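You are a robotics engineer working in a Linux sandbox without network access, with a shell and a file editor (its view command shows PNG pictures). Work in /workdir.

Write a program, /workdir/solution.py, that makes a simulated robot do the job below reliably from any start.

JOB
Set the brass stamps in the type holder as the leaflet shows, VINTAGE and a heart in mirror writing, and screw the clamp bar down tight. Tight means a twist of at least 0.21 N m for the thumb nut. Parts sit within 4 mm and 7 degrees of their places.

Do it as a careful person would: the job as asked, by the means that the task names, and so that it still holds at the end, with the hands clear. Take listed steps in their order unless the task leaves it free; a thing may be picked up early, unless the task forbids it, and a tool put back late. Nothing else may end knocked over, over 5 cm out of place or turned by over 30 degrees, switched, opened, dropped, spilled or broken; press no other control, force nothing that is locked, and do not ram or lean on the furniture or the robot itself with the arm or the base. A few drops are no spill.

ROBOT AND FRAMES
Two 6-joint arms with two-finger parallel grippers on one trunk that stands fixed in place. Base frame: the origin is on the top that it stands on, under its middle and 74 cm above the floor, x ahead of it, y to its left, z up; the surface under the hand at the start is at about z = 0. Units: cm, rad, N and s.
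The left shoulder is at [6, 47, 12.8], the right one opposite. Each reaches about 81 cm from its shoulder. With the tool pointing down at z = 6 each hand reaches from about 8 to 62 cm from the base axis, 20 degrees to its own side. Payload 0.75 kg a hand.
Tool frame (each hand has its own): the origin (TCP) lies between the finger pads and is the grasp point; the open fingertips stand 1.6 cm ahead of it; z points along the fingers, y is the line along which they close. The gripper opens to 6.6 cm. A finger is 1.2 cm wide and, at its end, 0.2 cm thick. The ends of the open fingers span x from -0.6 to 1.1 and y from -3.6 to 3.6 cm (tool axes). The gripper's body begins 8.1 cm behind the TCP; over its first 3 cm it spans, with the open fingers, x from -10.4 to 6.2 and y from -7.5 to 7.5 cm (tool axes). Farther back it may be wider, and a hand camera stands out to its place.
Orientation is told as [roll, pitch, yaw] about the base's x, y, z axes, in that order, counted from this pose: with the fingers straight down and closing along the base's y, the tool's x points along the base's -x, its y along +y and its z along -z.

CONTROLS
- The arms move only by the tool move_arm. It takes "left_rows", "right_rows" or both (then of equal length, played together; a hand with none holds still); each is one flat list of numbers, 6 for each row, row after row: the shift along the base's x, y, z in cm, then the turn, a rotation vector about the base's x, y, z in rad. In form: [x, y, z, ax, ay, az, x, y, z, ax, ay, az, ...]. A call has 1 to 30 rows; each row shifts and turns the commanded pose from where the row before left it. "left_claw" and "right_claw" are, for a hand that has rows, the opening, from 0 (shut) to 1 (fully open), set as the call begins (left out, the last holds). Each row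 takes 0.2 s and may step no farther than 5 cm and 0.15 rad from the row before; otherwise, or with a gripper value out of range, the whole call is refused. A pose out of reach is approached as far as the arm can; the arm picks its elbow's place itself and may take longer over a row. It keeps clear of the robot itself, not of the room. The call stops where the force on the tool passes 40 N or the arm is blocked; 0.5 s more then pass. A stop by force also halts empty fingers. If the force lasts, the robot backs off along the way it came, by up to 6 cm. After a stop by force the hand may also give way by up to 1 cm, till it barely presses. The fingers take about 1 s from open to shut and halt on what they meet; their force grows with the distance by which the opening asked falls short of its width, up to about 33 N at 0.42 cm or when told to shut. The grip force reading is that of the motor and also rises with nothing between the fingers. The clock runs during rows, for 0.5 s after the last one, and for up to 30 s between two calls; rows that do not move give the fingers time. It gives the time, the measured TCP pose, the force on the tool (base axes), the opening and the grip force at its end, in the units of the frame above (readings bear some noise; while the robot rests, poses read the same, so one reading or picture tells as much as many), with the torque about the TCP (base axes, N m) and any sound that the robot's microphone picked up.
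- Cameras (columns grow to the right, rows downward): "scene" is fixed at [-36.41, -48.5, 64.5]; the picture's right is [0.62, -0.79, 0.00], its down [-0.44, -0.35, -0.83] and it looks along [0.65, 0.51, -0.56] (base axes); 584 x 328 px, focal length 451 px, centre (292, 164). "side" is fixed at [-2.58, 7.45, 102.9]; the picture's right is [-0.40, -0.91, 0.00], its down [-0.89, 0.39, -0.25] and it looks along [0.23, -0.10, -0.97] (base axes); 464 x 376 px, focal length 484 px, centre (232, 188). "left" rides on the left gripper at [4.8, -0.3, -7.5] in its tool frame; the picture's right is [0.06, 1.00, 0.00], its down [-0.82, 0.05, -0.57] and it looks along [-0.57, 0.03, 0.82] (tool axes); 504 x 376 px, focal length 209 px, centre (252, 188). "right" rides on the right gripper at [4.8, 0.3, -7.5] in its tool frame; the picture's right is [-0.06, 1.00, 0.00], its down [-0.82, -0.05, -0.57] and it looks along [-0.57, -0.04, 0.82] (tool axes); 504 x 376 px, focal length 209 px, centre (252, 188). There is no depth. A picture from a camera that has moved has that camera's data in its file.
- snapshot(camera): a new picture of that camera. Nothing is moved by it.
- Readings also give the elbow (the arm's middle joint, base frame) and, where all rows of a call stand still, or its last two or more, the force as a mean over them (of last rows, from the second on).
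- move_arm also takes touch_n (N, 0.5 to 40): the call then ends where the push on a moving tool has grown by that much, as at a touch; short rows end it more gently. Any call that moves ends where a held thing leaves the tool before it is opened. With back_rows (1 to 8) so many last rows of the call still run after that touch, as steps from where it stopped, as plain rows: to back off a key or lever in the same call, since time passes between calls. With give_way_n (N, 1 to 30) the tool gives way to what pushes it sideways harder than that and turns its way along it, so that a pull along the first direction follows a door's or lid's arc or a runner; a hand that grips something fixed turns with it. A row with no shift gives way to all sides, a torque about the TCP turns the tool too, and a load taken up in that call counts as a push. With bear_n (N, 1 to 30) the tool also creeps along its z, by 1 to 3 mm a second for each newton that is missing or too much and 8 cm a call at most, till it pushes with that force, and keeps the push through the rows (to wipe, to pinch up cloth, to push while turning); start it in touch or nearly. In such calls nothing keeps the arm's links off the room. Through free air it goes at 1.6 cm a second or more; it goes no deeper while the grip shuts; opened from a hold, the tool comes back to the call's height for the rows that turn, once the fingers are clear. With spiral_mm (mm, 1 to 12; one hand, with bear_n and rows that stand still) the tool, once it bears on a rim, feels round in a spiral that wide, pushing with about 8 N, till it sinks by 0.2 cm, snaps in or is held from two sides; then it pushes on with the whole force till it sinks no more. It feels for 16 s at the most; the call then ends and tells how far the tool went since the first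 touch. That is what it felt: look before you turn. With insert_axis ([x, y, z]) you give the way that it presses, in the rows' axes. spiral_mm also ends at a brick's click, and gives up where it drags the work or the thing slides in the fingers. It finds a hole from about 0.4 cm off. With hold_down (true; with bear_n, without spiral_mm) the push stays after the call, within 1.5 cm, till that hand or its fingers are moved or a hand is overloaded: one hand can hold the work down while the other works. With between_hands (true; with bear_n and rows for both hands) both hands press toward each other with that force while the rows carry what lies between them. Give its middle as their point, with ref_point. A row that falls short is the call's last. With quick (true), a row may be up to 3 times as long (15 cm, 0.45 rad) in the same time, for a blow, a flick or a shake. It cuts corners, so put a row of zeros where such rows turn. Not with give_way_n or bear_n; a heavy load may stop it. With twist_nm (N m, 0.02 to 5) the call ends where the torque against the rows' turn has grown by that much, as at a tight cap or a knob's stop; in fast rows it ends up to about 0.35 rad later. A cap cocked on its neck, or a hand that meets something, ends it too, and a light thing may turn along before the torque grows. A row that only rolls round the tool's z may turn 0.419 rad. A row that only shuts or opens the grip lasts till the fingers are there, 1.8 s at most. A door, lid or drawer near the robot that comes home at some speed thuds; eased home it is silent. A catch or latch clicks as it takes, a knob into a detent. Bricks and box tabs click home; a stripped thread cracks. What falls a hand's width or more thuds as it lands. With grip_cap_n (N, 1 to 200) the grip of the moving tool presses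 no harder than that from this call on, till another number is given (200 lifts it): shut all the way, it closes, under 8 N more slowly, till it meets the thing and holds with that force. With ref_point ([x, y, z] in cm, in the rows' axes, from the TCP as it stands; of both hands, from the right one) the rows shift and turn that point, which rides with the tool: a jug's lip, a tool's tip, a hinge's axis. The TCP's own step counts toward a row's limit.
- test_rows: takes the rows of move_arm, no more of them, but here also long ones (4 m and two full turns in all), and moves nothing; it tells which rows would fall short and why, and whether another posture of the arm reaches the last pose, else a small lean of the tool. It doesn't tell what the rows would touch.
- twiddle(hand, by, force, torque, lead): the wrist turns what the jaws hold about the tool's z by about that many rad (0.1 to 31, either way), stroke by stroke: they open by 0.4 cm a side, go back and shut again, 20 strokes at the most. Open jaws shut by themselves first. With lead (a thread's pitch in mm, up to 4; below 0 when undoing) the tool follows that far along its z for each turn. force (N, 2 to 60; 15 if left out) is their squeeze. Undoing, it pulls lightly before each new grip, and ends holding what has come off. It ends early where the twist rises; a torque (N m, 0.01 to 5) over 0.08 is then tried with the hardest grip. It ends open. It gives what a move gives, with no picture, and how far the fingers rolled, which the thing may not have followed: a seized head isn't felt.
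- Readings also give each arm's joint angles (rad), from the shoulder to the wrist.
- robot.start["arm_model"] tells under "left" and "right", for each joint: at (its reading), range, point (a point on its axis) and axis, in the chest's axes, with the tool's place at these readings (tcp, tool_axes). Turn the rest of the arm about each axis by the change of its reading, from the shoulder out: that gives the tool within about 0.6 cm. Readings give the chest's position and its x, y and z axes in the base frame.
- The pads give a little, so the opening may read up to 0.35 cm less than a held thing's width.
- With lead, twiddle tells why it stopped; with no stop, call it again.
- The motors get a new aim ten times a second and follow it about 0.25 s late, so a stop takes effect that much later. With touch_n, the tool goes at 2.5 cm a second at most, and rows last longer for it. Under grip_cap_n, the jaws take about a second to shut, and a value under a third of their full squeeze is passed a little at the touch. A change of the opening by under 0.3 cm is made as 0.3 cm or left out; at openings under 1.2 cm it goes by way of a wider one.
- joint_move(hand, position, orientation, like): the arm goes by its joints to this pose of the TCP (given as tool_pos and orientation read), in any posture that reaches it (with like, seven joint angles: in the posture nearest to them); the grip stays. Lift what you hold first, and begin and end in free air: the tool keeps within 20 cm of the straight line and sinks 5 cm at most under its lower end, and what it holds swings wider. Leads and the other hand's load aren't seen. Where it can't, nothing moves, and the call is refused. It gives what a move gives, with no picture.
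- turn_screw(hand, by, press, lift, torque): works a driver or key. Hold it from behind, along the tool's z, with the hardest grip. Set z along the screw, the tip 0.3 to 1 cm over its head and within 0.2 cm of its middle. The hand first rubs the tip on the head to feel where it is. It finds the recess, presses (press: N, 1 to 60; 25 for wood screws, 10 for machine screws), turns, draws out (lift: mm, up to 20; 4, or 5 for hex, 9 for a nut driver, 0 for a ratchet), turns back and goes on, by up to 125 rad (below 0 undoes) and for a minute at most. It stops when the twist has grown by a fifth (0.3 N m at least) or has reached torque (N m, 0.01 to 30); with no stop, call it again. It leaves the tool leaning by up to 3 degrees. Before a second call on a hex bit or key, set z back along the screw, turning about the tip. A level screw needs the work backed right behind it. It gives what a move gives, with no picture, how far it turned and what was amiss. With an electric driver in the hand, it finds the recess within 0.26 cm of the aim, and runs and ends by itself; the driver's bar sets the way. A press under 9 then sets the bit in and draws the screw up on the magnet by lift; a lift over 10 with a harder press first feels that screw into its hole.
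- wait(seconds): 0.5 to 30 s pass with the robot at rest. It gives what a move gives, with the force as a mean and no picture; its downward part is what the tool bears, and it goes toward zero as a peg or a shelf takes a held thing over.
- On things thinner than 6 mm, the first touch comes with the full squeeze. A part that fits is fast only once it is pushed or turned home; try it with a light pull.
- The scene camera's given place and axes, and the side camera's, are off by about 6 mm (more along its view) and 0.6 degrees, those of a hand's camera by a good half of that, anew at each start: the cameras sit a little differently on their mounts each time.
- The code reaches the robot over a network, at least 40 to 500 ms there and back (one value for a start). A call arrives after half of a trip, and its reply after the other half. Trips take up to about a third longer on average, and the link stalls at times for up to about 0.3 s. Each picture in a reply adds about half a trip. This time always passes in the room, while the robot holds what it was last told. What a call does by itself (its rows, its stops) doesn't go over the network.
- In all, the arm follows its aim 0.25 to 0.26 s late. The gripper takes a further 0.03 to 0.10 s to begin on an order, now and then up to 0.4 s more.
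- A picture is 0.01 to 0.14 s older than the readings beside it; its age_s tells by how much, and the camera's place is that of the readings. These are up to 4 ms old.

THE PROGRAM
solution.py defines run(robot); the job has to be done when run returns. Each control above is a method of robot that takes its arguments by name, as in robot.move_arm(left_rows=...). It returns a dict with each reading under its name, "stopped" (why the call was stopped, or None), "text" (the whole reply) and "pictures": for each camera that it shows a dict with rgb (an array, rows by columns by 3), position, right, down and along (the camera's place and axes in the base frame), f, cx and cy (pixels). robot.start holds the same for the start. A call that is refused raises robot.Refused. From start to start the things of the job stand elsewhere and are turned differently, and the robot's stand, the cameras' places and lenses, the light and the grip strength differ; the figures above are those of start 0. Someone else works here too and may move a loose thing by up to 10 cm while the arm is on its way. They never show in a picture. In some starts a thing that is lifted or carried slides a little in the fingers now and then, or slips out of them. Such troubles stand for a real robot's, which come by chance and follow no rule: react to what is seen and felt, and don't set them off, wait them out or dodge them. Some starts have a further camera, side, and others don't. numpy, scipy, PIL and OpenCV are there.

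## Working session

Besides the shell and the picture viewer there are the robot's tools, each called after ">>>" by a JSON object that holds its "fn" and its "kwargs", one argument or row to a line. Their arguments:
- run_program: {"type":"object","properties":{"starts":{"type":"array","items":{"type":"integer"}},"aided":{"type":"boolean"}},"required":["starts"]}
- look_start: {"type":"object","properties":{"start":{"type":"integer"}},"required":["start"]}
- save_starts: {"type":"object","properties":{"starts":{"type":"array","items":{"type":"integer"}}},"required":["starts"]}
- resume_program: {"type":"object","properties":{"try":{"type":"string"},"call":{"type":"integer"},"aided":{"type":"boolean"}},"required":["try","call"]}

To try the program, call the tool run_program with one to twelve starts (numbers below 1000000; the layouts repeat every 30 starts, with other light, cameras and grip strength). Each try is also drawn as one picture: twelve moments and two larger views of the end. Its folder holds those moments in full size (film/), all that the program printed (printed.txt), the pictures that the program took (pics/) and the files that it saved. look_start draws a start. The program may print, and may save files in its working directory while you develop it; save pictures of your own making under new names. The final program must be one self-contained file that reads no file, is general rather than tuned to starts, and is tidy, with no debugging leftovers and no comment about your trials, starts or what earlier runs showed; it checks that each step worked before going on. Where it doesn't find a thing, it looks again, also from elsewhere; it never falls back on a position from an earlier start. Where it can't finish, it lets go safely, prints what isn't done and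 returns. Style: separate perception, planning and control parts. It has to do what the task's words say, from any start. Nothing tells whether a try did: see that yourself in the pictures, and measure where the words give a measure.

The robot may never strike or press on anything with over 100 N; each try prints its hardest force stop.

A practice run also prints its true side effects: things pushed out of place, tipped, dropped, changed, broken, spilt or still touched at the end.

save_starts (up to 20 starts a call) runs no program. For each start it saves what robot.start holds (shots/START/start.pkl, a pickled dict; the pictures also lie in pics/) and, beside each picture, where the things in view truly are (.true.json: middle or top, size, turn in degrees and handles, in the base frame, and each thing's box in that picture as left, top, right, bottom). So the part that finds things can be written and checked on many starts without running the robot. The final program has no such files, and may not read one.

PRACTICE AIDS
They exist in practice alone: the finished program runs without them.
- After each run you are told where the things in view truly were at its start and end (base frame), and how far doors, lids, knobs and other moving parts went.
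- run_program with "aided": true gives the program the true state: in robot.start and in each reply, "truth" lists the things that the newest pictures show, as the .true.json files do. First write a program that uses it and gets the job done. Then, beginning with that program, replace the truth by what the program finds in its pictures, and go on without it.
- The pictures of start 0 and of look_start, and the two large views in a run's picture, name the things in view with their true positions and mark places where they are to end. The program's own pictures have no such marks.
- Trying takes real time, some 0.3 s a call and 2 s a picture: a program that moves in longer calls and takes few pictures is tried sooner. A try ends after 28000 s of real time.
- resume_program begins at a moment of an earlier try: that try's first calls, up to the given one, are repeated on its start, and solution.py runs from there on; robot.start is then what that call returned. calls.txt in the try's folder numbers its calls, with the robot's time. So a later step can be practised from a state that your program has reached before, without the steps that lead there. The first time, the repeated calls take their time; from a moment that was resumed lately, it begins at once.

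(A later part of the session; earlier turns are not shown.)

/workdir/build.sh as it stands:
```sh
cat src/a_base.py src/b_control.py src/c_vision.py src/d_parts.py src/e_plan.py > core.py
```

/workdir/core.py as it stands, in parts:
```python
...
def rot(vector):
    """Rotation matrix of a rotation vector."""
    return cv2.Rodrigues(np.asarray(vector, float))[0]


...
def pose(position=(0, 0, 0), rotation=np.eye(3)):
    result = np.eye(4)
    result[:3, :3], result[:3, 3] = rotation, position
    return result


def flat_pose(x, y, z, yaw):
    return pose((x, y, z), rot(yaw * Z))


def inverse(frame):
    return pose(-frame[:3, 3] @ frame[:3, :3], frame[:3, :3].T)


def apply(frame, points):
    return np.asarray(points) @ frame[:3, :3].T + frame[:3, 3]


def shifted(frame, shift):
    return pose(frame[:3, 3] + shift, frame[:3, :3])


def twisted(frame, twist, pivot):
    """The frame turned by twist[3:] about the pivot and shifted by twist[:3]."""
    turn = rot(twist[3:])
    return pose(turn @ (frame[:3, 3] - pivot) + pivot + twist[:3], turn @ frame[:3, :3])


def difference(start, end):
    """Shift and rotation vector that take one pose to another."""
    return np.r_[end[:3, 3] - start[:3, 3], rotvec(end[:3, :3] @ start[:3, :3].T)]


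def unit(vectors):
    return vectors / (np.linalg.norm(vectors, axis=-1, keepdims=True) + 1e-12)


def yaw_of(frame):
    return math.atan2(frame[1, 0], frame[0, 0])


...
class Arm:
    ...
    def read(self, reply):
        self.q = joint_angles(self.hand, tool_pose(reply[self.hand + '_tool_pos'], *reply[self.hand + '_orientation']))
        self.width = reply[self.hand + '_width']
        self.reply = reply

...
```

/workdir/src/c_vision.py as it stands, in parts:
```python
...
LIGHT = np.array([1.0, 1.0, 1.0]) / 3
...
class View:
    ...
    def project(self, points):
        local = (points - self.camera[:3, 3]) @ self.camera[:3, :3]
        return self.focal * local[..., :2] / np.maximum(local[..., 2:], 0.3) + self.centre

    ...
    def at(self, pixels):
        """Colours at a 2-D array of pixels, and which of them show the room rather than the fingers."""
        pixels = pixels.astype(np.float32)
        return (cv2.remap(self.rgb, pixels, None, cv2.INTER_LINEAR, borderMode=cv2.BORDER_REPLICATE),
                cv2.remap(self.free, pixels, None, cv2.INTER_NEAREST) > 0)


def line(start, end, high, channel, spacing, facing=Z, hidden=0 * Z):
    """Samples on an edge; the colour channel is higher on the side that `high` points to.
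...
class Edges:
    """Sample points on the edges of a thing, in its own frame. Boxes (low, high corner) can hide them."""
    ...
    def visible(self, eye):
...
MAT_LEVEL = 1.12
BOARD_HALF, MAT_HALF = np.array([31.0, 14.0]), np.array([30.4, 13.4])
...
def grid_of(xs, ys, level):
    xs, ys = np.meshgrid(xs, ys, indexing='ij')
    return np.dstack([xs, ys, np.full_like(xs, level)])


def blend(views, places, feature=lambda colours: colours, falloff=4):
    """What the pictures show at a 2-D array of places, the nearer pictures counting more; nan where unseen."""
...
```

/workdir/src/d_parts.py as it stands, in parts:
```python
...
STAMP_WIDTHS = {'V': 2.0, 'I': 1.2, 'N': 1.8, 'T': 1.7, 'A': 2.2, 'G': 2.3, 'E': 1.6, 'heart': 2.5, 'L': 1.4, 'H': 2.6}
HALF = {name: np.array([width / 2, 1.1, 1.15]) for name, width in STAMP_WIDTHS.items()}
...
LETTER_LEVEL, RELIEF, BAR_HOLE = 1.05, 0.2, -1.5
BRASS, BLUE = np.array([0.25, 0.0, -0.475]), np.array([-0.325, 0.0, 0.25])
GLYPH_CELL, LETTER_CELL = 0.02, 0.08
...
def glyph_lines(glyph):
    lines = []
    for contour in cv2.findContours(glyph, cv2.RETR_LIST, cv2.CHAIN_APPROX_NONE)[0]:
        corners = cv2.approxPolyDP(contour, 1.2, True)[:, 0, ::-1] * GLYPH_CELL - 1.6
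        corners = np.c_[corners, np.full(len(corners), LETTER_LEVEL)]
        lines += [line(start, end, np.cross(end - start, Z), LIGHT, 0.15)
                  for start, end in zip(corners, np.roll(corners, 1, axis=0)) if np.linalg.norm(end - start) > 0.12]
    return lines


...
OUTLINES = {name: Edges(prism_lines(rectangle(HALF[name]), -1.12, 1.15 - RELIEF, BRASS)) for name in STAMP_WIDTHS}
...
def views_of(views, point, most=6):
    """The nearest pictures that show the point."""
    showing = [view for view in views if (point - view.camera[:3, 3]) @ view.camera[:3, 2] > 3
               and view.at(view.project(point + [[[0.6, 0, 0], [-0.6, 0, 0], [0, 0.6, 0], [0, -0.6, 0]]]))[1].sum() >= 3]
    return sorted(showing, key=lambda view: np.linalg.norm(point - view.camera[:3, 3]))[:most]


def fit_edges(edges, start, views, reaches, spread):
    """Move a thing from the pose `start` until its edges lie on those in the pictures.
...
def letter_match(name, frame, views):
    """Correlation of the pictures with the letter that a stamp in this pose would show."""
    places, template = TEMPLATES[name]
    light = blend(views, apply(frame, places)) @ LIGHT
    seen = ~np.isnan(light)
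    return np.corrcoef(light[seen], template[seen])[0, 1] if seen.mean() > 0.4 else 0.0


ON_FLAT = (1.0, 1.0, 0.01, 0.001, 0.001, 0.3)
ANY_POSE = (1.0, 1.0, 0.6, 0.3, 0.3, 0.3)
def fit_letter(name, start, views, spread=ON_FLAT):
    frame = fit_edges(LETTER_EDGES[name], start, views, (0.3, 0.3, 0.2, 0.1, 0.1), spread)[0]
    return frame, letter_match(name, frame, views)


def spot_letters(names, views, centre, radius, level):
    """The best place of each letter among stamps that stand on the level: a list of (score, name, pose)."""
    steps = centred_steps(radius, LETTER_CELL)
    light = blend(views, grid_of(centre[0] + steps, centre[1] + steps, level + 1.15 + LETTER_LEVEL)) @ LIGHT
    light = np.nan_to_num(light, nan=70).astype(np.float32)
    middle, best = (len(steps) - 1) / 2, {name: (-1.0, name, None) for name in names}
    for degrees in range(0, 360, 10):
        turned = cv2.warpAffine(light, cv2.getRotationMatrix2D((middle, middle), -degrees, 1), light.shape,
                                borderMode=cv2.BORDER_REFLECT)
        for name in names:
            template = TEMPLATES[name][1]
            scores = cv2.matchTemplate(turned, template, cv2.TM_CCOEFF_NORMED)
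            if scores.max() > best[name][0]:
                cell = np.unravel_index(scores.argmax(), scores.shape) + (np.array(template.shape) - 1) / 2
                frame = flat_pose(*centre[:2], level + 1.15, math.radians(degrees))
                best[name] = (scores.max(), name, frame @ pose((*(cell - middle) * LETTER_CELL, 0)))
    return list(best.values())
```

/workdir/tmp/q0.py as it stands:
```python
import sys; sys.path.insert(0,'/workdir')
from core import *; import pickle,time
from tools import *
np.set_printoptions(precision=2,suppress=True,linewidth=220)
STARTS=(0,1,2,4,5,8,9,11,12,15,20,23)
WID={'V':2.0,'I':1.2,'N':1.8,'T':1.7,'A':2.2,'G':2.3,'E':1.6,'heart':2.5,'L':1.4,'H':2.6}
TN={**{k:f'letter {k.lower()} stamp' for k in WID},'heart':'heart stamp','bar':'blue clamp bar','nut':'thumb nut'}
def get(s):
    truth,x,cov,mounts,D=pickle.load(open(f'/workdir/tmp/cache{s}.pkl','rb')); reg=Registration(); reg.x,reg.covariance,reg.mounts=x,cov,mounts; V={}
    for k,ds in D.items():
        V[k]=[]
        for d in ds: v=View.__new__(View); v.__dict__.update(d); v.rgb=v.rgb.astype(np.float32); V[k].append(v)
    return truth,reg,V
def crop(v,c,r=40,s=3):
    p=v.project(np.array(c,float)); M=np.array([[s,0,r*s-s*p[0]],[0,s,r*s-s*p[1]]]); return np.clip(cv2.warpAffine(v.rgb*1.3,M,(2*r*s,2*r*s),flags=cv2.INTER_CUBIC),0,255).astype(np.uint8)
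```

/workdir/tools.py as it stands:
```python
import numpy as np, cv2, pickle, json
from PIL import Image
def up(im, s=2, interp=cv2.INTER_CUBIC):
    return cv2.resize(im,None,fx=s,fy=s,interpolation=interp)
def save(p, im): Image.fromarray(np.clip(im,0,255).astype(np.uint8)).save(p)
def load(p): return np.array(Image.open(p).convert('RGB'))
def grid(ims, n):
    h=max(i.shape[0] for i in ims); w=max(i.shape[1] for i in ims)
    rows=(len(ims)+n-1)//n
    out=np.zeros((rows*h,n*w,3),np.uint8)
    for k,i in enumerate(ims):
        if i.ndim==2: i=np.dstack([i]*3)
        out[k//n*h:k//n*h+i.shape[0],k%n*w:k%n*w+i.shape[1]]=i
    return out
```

```bash
cd /workdir && python - <<'EOF'
s=open('src/d_parts.py').read()
s=s.replace("BRASS, BLUE = np.array([0.25, 0.0, -0.475]), np.array([-0.325, 0.0, 0.25])","BRASS, BLUE, PALE = np.array([[0.25, 0, -0.475], [-0.325, 0, 0.25], [0, 1, -0.7]])")
s=s.replace("np.cross(end - start, Z), LIGHT, 0.15)","np.cross(end - start, Z), PALE, 0.15)")
s=s.replace("light = blend(views, apply(frame, places)) @ LIGHT","light = blend(views, apply(frame, places)) @ PALE")
s=s.replace("level + 1.15 + LETTER_LEVEL)) @ LIGHT","level + 1.15 + LETTER_LEVEL)) @ PALE").replace("nan=70","nan=20")
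s+='''

def tilt_of(frame):
    return math.acos(min(1.0, max(-1.0, frame[2, 2])))


def height_of(name, frame):
    """Height of a part's middle above its lowest point."""
    up = np.abs(frame[2, :3])
    return 1.5 * math.hypot(*up[:2]) + 0.6 * up[2] if name == 'nut' else up @ HALF[name]


def levelled(frame):
    """The pose turned the least way that makes one of its axes upright."""
    axis = frame[:3, np.abs(frame[2, :3]).argmax()]
    normal = np.cross(axis * np.sign(axis[2]), Z)
    return twisted(frame, np.r_[0, 0, 0, unit(normal) * math.asin(min(1.0, np.linalg.norm(normal)))], frame[:3, 3])


def resting(name, frame, level):
    frame = levelled(frame)
    return shifted(frame, (level + height_of(name, frame) - frame[2, 3]) * Z)


def fit_outline(name, starts, views, levels):
    """The best fit of a part's outline from several rough poses, laid flat on a level unless it clearly leans."""
    edges, loose = OUTLINES[name], ON_FLAT if name in STAMP_WIDTHS else ANY_POSE
    rough = sorted((fit_edges(edges, start, views[:4], (0.8, 0.8, 0.5, 0.3, 0.2, 0.1), loose) for start in starts),
                   key=lambda fit: -fit[1])
    free = max((fit_edges(edges, frame, views, (0.4, 0.3, 0.2, 0.1, 0.1), ANY_POSE) for frame, _ in rough[:3]),
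               key=lambda fit: fit[1])
    flat = max((fit_edges(edges, resting(name, frame, level), views, (0.3, 0.2, 0.1, 0.1), ON_FLAT)
                for level in levels for frame in (rough[0][0], free[0])), key=lambda fit: fit[1])
    return free if free[1] > flat[1] + 0.08 else flat


def blueness(colours):
    return (colours[..., 2] + 4) / (colours[..., 0] + 4)


def part_tints(colours):
    """How much a colour is that of brass, and that of the bar."""
    return np.clip(np.dstack([(0.8 - blueness(colours)) / 0.15, (blueness(colours) - 1.2) / 0.2]), 0, 1)


BOX_TURNS = [turn for axes in itertools.permutations(np.eye(3)) for signs in itertools.product((1, -1), repeat=3)
             for turn in [np.array(axes) * signs] if np.linalg.det(turn) > 0]


def turn_to_letter(name, box, views):
    """Of the poses that fill the same box, that whose face shows the letter, or else the least plain brass."""
    body, middle = HALF[name] - RELIEF / 2 * Z, pose(-RELIEF / 2 * Z)
    face = grid_of(*[np.linspace(-0.7, 0.7, 7) * half for half in body[:2]], 1.15 - RELIEF)

    def evidence(frame):
        weights, marks = [1e-4], [0.3 if frame[2, 2] < -0.7 else 0.5]
        for view in views:
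            sight = view.camera[:3, 3] - apply(frame, Z)
            colours, free = view.at(view.project(apply(frame, face)))
            if unit(sight) @ frame[:3, 2] > 0.1 and free.any():
                weights.append(free.mean() * (unit(sight) @ frame[:3, 2]) / (sight @ sight))
                marks.append(np.mean(blueness(colours[free]) > 0.45))
        if frame[2, 2] > 0.7:
            return 2.0 * (fit_letter(name, frame, views, ANY_POSE)[1] > 0.85)
        return np.average(marks, weights=weights)

    turns = [turn for turn in BOX_TURNS if np.abs(np.abs(turn) @ body - body).max() < 0.13]
    return max((box @ middle @ pose(rotation=turn) @ inverse(middle) for turn in turns), key=evidence)
'''
open('src/d_parts.py','w').write(s)
EOF
sh build.sh; cat > tmp/q3.py <<'EOF'
import sys; sys.path.insert(0,'/workdir/tmp')
from q0 import *
for s in STARTS:
    truth,reg,V=get(s)
    for n in ('bar','nut')+tuple(k for k in WID if truth[TN[k]]['tilt']):
        t=truth[TN[n]]; c=t['c']+[.3,-.3,0]; out=[]
        for kind,vs in (('far',V['survey']),('near',V[TN[n]]+V['survey'])):
            t0=time.time(); vs=views_of(vs,t['c'],8)
            onb=(np.abs(apply(inverse(reg.frame('board')),c)[:2])<BOARD_HALF).all(); lv=onb*MAT_LEVEL
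            if n=='bar': st=[pose((*c[:2],lv+.6),rot((np.radians(t['yaw'])+.1+a)*Z)@rot(r*X)) for a in (0,np.pi) for r in (0,-.5,.5)]
            elif n=='nut': st=[pose((*c[:2],lv+.7),rot(r)) for r in (0*X,.5*X,-.5*X,.5*Y,-.5*Y)]
            else: st=[resting(n,pose(c,rot(a*Z)@rot(r)),lv) for a in np.radians(np.arange(0,180,30)) for r in (0*X,np.pi/2*X,np.pi/2*Y)]
            F,sup=fit_outline(n,st,vs,(0,MAT_LEVEL))
            if n in WID: F=turn_to_letter(n,F,vs)
            out.append(f"{kind} {sup:.2f} d{(F[:3,3]-t['c'])*10} tilt {np.degrees(tilt_of(F)):.0f}/{t['tilt']} "+(f"dyaw {(np.degrees(yaw_of(F))-t['yaw']+180)%360-180:.0f}" if n=='bar' else f"n{F[:3,2]}" if n in WID else '')+f" {time.time()-t0:.1f}s")
        print(s,n,' | '.join(out))
EOF
python tmp/q3.py
```

```text
0 bar far 0.73 d[0.6  0.38 0.31] tilt 37/37 dyaw -179 0.1s | near 0.75 d[ 0.63  0.26 -0.58] tilt 39/37 dyaw 0 0.1s
0 nut far 0.86 d[0.08 0.43 0.48] tilt 31/29  0.1s | near 0.85 d[-0.02  0.52  0.5 ] tilt 31/29  0.1s
1 bar far 0.69 d[0.08 0.36 0.46] tilt 24/22 dyaw -0 0.1s | near 0.70 d[-0.29  0.07  0.71] tilt 24/22 dyaw -1 0.1s
1 nut far 0.82 d[0.13 0.49 0.4 ] tilt 34/32  0.1s | near 0.76 d[-0.44  0.15  0.75] tilt 35/32  0.1s
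2 bar far 0.49 d[-0.35  1.2   0.55] tilt 0/0 dyaw -180 0.1s | near 0.61 d[-0.56  1.86  0.43] tilt 0/0 dyaw 0 0.1s
2 nut far 0.85 d[ 2.71 -0.69  0.73] tilt 30/27  0.1s | near 0.80 d[ 2.01 -1.15  0.49] tilt 31/27  0.1s
4 bar far 0.82 d[ 1.2  -0.32  0.57] tilt 0/0 dyaw 0 0.1s | near 0.86 d[ 1.1  -0.39  0.36] tilt 0/0 dyaw 0 0.1s
4 nut far 0.80 d[ 1.01 -0.32  0.56] tilt 0/0  0.1s | near 0.88 d[ 0.73 -0.53  0.42] tilt 0/0  0.1s
4 I far 0.89 d[-0.07 -2.27  0.21] tilt 90/90 n[ 0.99 -0.17  0.  ] 0.2s | near 0.88 d[-0.35 -1.96  0.21] tilt 90/90 n[ 0.99 -0.15  0.  ] 0.2s
5 bar far 0.75 d[-0.82  1.5   0.53] tilt 0/0 dyaw 1 0.1s | near 0.68 d[-1.99  1.24  0.69] tilt 0/0 dyaw 1 0.1s
5 nut far 0.80 d[-1.81  1.72  0.58] tilt 0/0  0.1s | near 0.82 d[-2.26  1.31  0.42] tilt 0/0  0.1s
5 N far 0.83 d[3.4  2.09 0.2 ] tilt 90/90 n[ 1.   -0.05 -0.  ] 0.2s | near 0.87 d[2.51 2.66 0.16] tilt 90/90 n[ 1.   -0.05  0.  ] 0.2s
8 bar far 0.78 d[-1.84  2.05  0.51] tilt 0/0 dyaw 1 0.1s | near 0.79 d[-2.36  1.86  0.74] tilt 0/0 dyaw 0 0.1s
8 nut far 0.84 d[-3.13  1.47  0.36] tilt 33/31  0.1s | near 0.86 d[-3.39  1.42  0.35] tilt 33/31  0.1s
8 N far 0.75 d[3.82 1.09 0.06] tilt 90/90 n[0.86 0.5  0.  ] 0.2s | near 0.75 d[2.49 0.61 0.27] tilt 90/90 n[ 0.48 -0.88  0.  ] 0.2s
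9 bar far 0.60 d[-3.58  2.42  1.93] tilt 18/16 dyaw 180 0.1s | near 0.63 d[-3.68  2.2   1.58] tilt 18/16 dyaw 1 0.1s
9 nut far 0.61 d[-1.6   2.57  0.18] tilt 0/0  0.1s | near 0.68 d[-2.25  1.95  0.27] tilt 0/0  0.1s
11 bar far 0.66 d[-0.05  0.35  0.61] tilt 0/0 dyaw -180 0.1s | near 0.68 d[-0.62 -0.22  0.69] tilt 0/0 dyaw 1 0.1s
11 nut far 0.79 d[-0.43  0.84  0.5 ] tilt 29/27  0.1s | near 0.82 d[-1.07  0.37  0.95] tilt 32/27  0.1s
11 A far 0.79 d[1.84 0.34 0.11] tilt 90/90 n[ 0.95 -0.32  0.  ] 0.2s | near 0.80 d[1.42 0.46 0.05] tilt 90/90 n[ 0.94 -0.34  0.  ] 0.2s
12 bar far 0.76 d[0.39 0.88 0.45] tilt 0/0 dyaw 0 0.1s | near 0.73 d[-0.12  0.97  0.62] tilt 0/0 dyaw -0 0.1s
12 nut far 0.76 d[0.26 0.87 0.4 ] tilt 0/0  0.1s | near 0.76 d[-0.37  0.47  0.32] tilt 0/0  0.1s
12 E far 0.68 d[-0.32  0.86  0.05] tilt 90/90 n[-0.93  0.37 -0.  ] 0.2s | near 0.60 d[-0.54  0.66  0.  ] tilt 90/90 n[-0.91  0.42 -0.  ] 0.2s
15 bar far 0.75 d[-0.55  0.64  0.4 ] tilt 0/0 dyaw -0 0.1s | near 0.74 d[-0.86  0.51  0.31] tilt 0/0 dyaw -0 0.1s
15 nut far 0.85 d[-0.22 -0.24  0.44] tilt 0/0  0.1s | near 0.84 d[-0.23 -0.26  0.26] tilt 0/0  0.1s
15 A far 0.81 d[ 0.91 -0.26  0.09] tilt 90/90 n[-0. -1.  0.] 0.2s | near 0.81 d[-0.17  0.06  0.1 ] tilt 90/90 n[-0.02 -1.    0.  ] 0.2s
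20 bar far 0.75 d[-1.15  1.28  1.68] tilt 17/16 dyaw 2 0.1s | near 0.66 d[-3.57  1.48  2.39] tilt 17/16 dyaw 0 0.1s
20 nut far 0.80 d[ 0.13 -0.66  0.47] tilt 0/0  0.1s | near 0.77 d[ 0.21 -0.1   0.37] tilt 0/0  0.1s
20 I far 0.80 d[3.81 1.25 0.1 ] tilt 90/90 n[0.01 1.   0.  ] 0.2s | near 0.87 d[ 2.26 -0.15  0.3 ] tilt 90/90 n[-0.02 -1.    0.  ] 0.2s
20 A far 0.67 d[ 2.36 -0.32  0.04] tilt 90/90 n[-0.09 -1.    0.  ] 0.2s | near 0.75 d[2.77 0.67 0.17] tilt 90/90 n[ 1.  -0.1 -0. ] 0.2s
23 bar far 0.76 d[1.11 0.78 0.73] tilt 0/0 dyaw -0 0.1s | near 0.77 d[0.95 0.71 0.51] tilt 0/0 dyaw -0 0.1s
23 nut far 0.77 d[1.02 1.15 0.42] tilt 0/0  0.1s | near 0.77 d[0.68 0.81 0.2 ] tilt 0/0  0.1s
23 A far 0.51 d[-1.82  0.7  -0.01] tilt 90/90 n[-0.97 -0.24  0.  ] 0.2s | near 0.62 d[-2.08  1.04  0.  ] tilt 90/90 n[-0.98 -0.21  0.  ] 0.2s
```

```bash
cd /workdir && cat > tmp/q4.py <<'EOF'
import sys; sys.path.insert(0,'/workdir/tmp')
from q0 import *
ims=[]
for s,n in ((8,'N'),(12,'E'),(20,'A'),(23,'A'),(20,'I')):
    truth,reg,V=get(s); t=truth[TN[n]]; c=t['c']; vs=views_of(V[TN[n]]+V['survey'],c,8)
    st=[resting(n,pose(c,rot(a*Z)@rot(r)),0) for a in np.radians(np.arange(0,180,30)) for r in (0*X,np.pi/2*X,np.pi/2*Y)]
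    box,sup=fit_outline(n,st,vs,(0,MAT_LEVEL))
    body, middle = HALF[n] - RELIEF / 2 * Z, pose(-RELIEF / 2 * Z)
    face = grid_of(*[np.linspace(-0.7, 0.7, 7) * half for half in body[:2]], 1.15 - RELIEF); done=[]
    for turn in BOX_TURNS:
        F=box@middle@pose(rotation=turn)@inverse(middle)
        if abs(F[2,2])>.5 or any(F[:3,2]@d>.9 for d in done): continue
        done.append(F[:3,2]); o=[]
        for v in vs:
            sight=v.camera[:3,3]-apply(F,Z); col,free=v.at(v.project(apply(F,face))); cs=unit(sight)@F[:3,2]
            if cs>.05 and free.any(): o.append('cos%.2f d%.0f b%s'%(cs,np.linalg.norm(sight),np.percentile(blueness(col[free]),[10,50,90])))
        print(s,n,F[:3,2],o[:4])
    for v in vs:
        im=crop(v,c,32,3); p0=v.project(c); E=OUTLINES[n]; 
        for p in v.project(apply(box,E.points[E.visible(apply(inverse(box),v.camera[:3,3]))])): cv2.circle(im,tuple(((p-p0)*3+96).round().astype(int)),1,(255,0,0),-1)
        ims.append(im)
    ims+=[np.zeros((192,192,3),np.uint8)]*(8-len(vs))
save('tmp/a.png',grid(ims,8))
EOF
python tmp/q4.py
```

```text
8 N [-0.48  0.88 -0.  ] ['cos0.15 d14 b[0.41 0.54 0.6 ]', 'cos0.55 d26 b[0.21 0.25 0.28]', 'cos0.51 d28 b[0.25 0.3  0.48]', 'cos0.44 d29 b[0.28 0.33 0.52]']
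8 N [ 0.48 -0.88  0.  ] ['cos0.14 d14 b[0.56 0.57 0.65]']
8 N [0.88 0.48 0.  ] ['cos0.15 d14 b[0.46 0.6  0.7 ]']
8 N [-0.88 -0.48 -0.  ] ['cos0.11 d14 b[0.45 0.58 0.65]', 'cos0.24 d26 b[0.43 0.47 0.53]', 'cos0.25 d28 b[0.43 0.49 0.56]', 'cos0.27 d29 b[0.43 0.49 0.6 ]']
12 E [ 0.38  0.92 -0.  ] ['cos0.08 d14 b[0.36 0.45 0.55]', 'cos0.57 d27 b[0.21 0.32 0.47]', 'cos0.49 d36 b[0.23 0.29 0.51]']
12 E [-0.38 -0.92  0.  ] ['cos0.08 d14 b[0.53 0.55 0.56]', 'cos0.08 d14 b[0.53 0.55 0.56]']
12 E [ 0.92 -0.38  0.  ] ['cos0.08 d14 b[0.52 0.6  0.66]']
12 E [-0.92  0.38 -0.  ] ['cos0.15 d14 b[0.46 0.57 0.63]', 'cos0.09 d14 b[0.49 0.58 0.66]', 'cos0.08 d14 b[0.46 0.57 0.67]', 'cos0.38 d27 b[0.37 0.45 0.64]']
20 A [ 0.1  1.  -0. ] ['cos0.14 d15 b[0.24 0.39 0.49]', 'cos0.08 d24 b[0.38 0.44 0.47]', 'cos0.07 d26 b[0.4  0.45 0.54]']
20 A [-0.1 -1.   0. ] ['cos0.15 d14 b[0.52 0.54 0.61]']
20 A [ 1.  -0.1 -0. ] ['cos0.17 d14 b[0.55 0.57 0.62]']
20 A [-1.   0.1  0. ] ['cos0.17 d15 b[0.38 0.54 0.59]', 'cos0.50 d23 b[0.28 0.3  0.33]', 'cos0.47 d26 b[0.31 0.33 0.4 ]', 'cos0.42 d28 b[0.33 0.36 0.49]']
23 A [ 0.21 -0.98  0.  ] ['cos0.15 d15 b[0.54 0.58 0.65]']
23 A [-0.21  0.98 -0.  ] ['cos0.16 d15 b[0.46 0.52 0.59]', 'cos0.38 d25 b[0.25 0.32 0.39]', 'cos0.29 d26 b[0.34 0.41 0.52]', 'cos0.71 d31 b[0.21 0.24 0.37]']
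23 A [ 0.98  0.21 -0.  ] ['cos0.14 d15 b[0.49 0.59 0.64]', 'cos0.11 d45 b[0.66 0.73 0.79]']
23 A [-0.98 -0.21  0.  ] ['cos0.14 d15 b[0.58 0.61 0.66]', 'cos0.13 d26 b[0.56 0.63 0.71]']
20 I [ 0.02  1.   -0.  ] ['cos0.12 d16 b[0.42 0.44 0.49]', 'cos0.09 d16 b[0.42 0.45 0.49]', 'cos0.11 d33 b[0.47 0.54 0.62]', 'cos0.11 d35 b[0.5  0.58 0.66]']
20 I [-0.02 -1.    0.  ] ['cos0.17 d15 b[0.51 0.55 0.6 ]']
20 I [ 1.   -0.02 -0.  ] []
20 I [-1.    0.02  0.  ] ['cos0.10 d15 b[0.39 0.46 0.53]', 'cos0.27 d16 b[0.36 0.44 0.49]', 'cos0.38 d16 b[0.33 0.36 0.41]', 'cos0.48 d17 b[0.31 0.33 0.36]']
```

View /workdir/tmp/a.png

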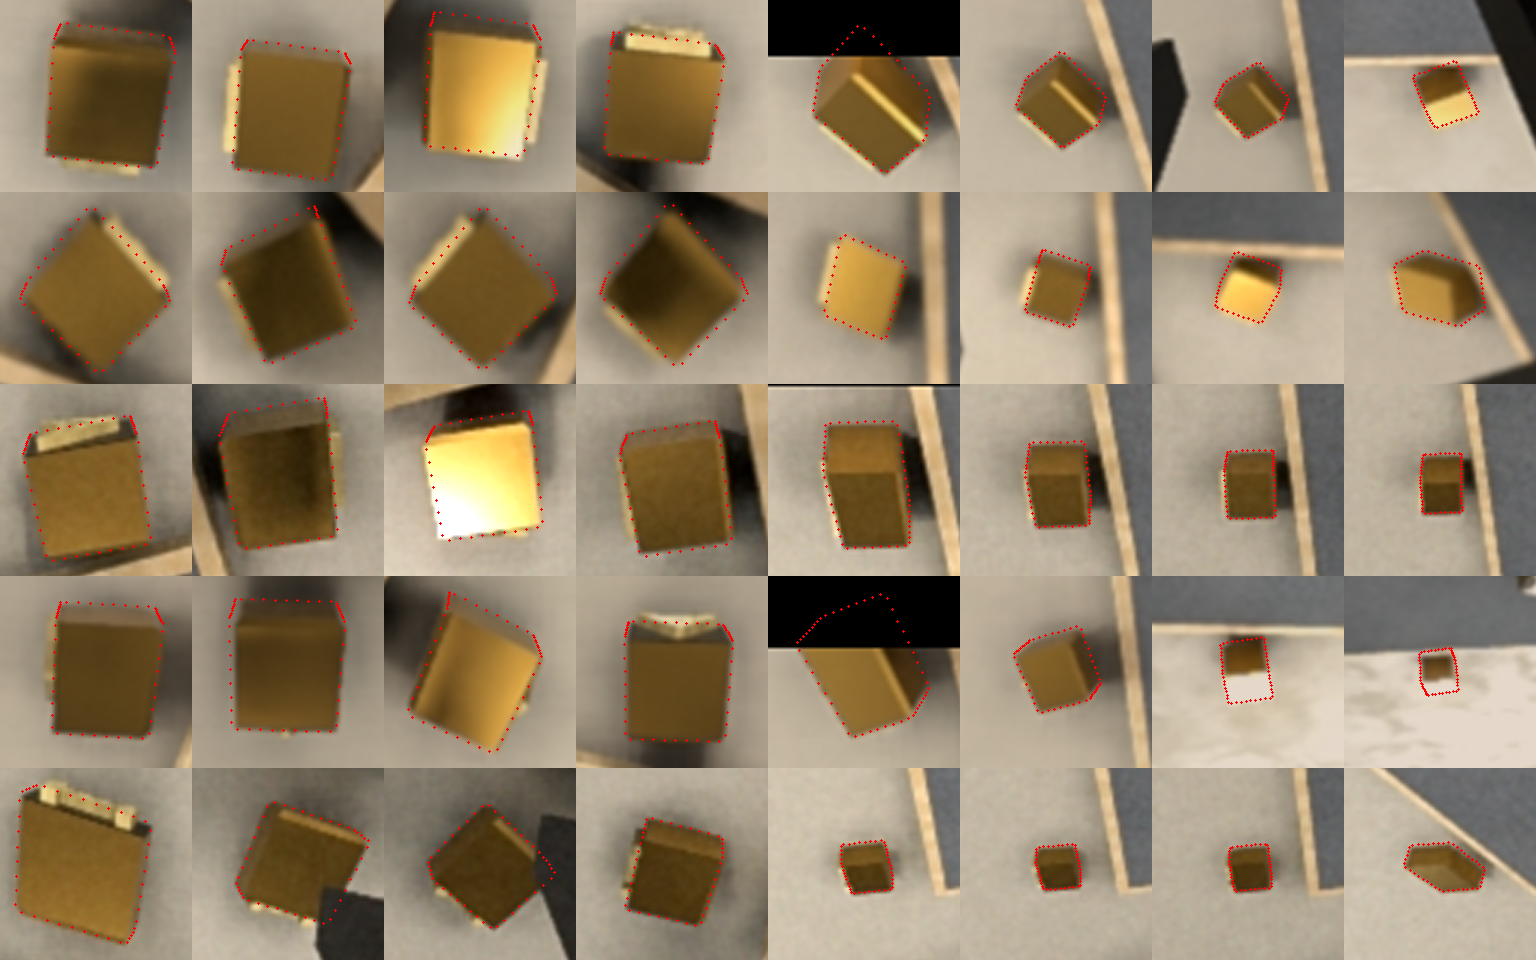

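```bash
cd /workdir && cat > tmp/q4.py <<'EOF'
import sys; sys.path.insert(0,'/workdir/tmp')
from q0 import *
ims=[]
for s in (0,4,5,9,11,20):
    truth,reg,V=get(s); t=truth['leaflet']; F=flat_pose(*t['c'][:2],0,np.radians(t['yaw']+90))@pose((-9.65,0,0),rot(.349*Y))
    g=grid_of(np.arange(32,-4,-.12),np.arange(28,-28,-.12),0.); P=apply(F,np.dstack([0*g[...,0],g[...,1],g[...,0]]))
    vs=[v for v in V['survey'] if v.camera[0,2]>.3]
    im=np.nan_to_num(blend(vs,P)).clip(0,255).astype(np.uint8)
    for y in (-21,21): im[::6,int((28-y)/.12)]=(255,0,0)
    for z in (0,28.2): im[int((32-z)/.12),::6]=(255,0,0)
    ims.append(im); print(s,(inverse(reg.frame('board'))@F)[:3,3],t['yaw'],truth['type board']['yaw'])
save('tmp/a.png',grid(ims,3))
EOF
python tmp/q4.py
```

```text
0 [-0.02 14.88 -1.12] -90.0 -90.0
4 [-0.04 15.04 -1.12] -90.0 -90.0
5 [ 0.22 14.83 -1.12] -90.0 -90.0
9 [ 2.66 15.29 -1.12] -90.0 -90.0
11 [ 0.04 14.82 -1.12] -90.0 -90.0
20 [ 0.1  14.82 -1.12] -90.0 -90.0
```

View /workdir/tmp/a.png

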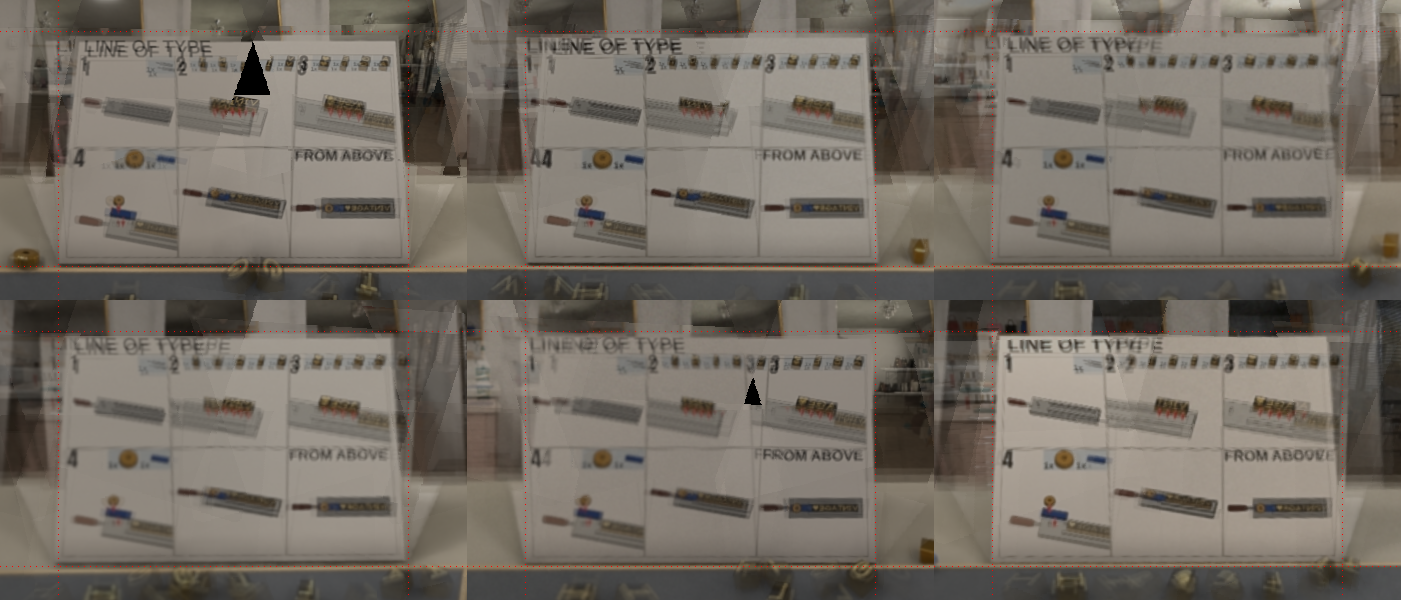

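```bash
cd /workdir && cat > tmp/q4.py <<'EOF'
import sys; sys.path.insert(0,'/workdir/tmp')
from q0 import *
ims=[]
N=0*X
for s in STARTS:
    truth,reg,V=get(s); t=truth['leaflet']; F=flat_pose(*t['c'][:2],0,np.radians(t['yaw']+90))@pose((-9.65,0,0),rot(.45*Y))
    E=Edges([line((0,y,1),(0,y,29),Y,N,1,-X) for y in (-21,21)]+[line((0,-21,29.5),(0,21,29.5),Z,N,1,-X)])
    vs=[v for v in V['survey'] if v.camera[0,2]>.3]
    F2,sup=fit_edges(E,F,vs,(1.5,1,1,.6,.4,.3,.2,.1),(1,1,.01,.001,.1,.05)); print(s,sup,difference(F,F2))
    g=grid_of(np.arange(32,-4,-.12),np.arange(28,-28,-.12),0.); P=apply(F2,np.dstack([0*g[...,0],g[...,1],g[...,0]]))
    im=np.nan_to_num(blend(vs,P)).clip(0,255).astype(np.uint8)
    for y in (-21,21): im[::6,int((28-y)/.12)]=(255,0,0)
    for z in (0,29.5): im[int((32-z)/.12),::6]=(255,0,0)
    ims.append(im)
save('tmp/a.png',grid(ims[:6],3))
EOF
python tmp/q4.py
```

```text
0 0.62679243815428 [ 0.48  0.02  0.02 -0.    0.01 -0.  ]
1 0.6416146835809102 [ 0.57  0.07  0.01  0.    0.01 -0.  ]
2 0.6102711934370133 [ 0.71 -0.21  0.01  0.   -0.   -0.  ]
4 0.6514234303268468 [ 0.45 -0.06  0.01 -0.   -0.   -0.01]
5 0.6406272002522564 [ 0.64  0.17  0.01  0.   -0.01  0.01]
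8 0.7762921442088644 [0.19 0.17 0.   0.   0.   0.01]
9 0.5657392835003857 [0.53 0.2  0.01 0.   0.   0.03]
11 0.6883941606062124 [ 0.59  0.1   0.01  0.   -0.    0.  ]
12 0.6297961696355872 [ 0.58 -0.11  0.01  0.   -0.01  0.  ]
15 0.6212915236569787 [ 0.54  0.03  0.01 -0.    0.01  0.  ]
20 0.7360122713155649 [ 0.58  0.04  0.01  0.   -0.    0.01]
23 0.8220306116565225 [ 0.65  0.09  0.    0.    0.   -0.01]
```

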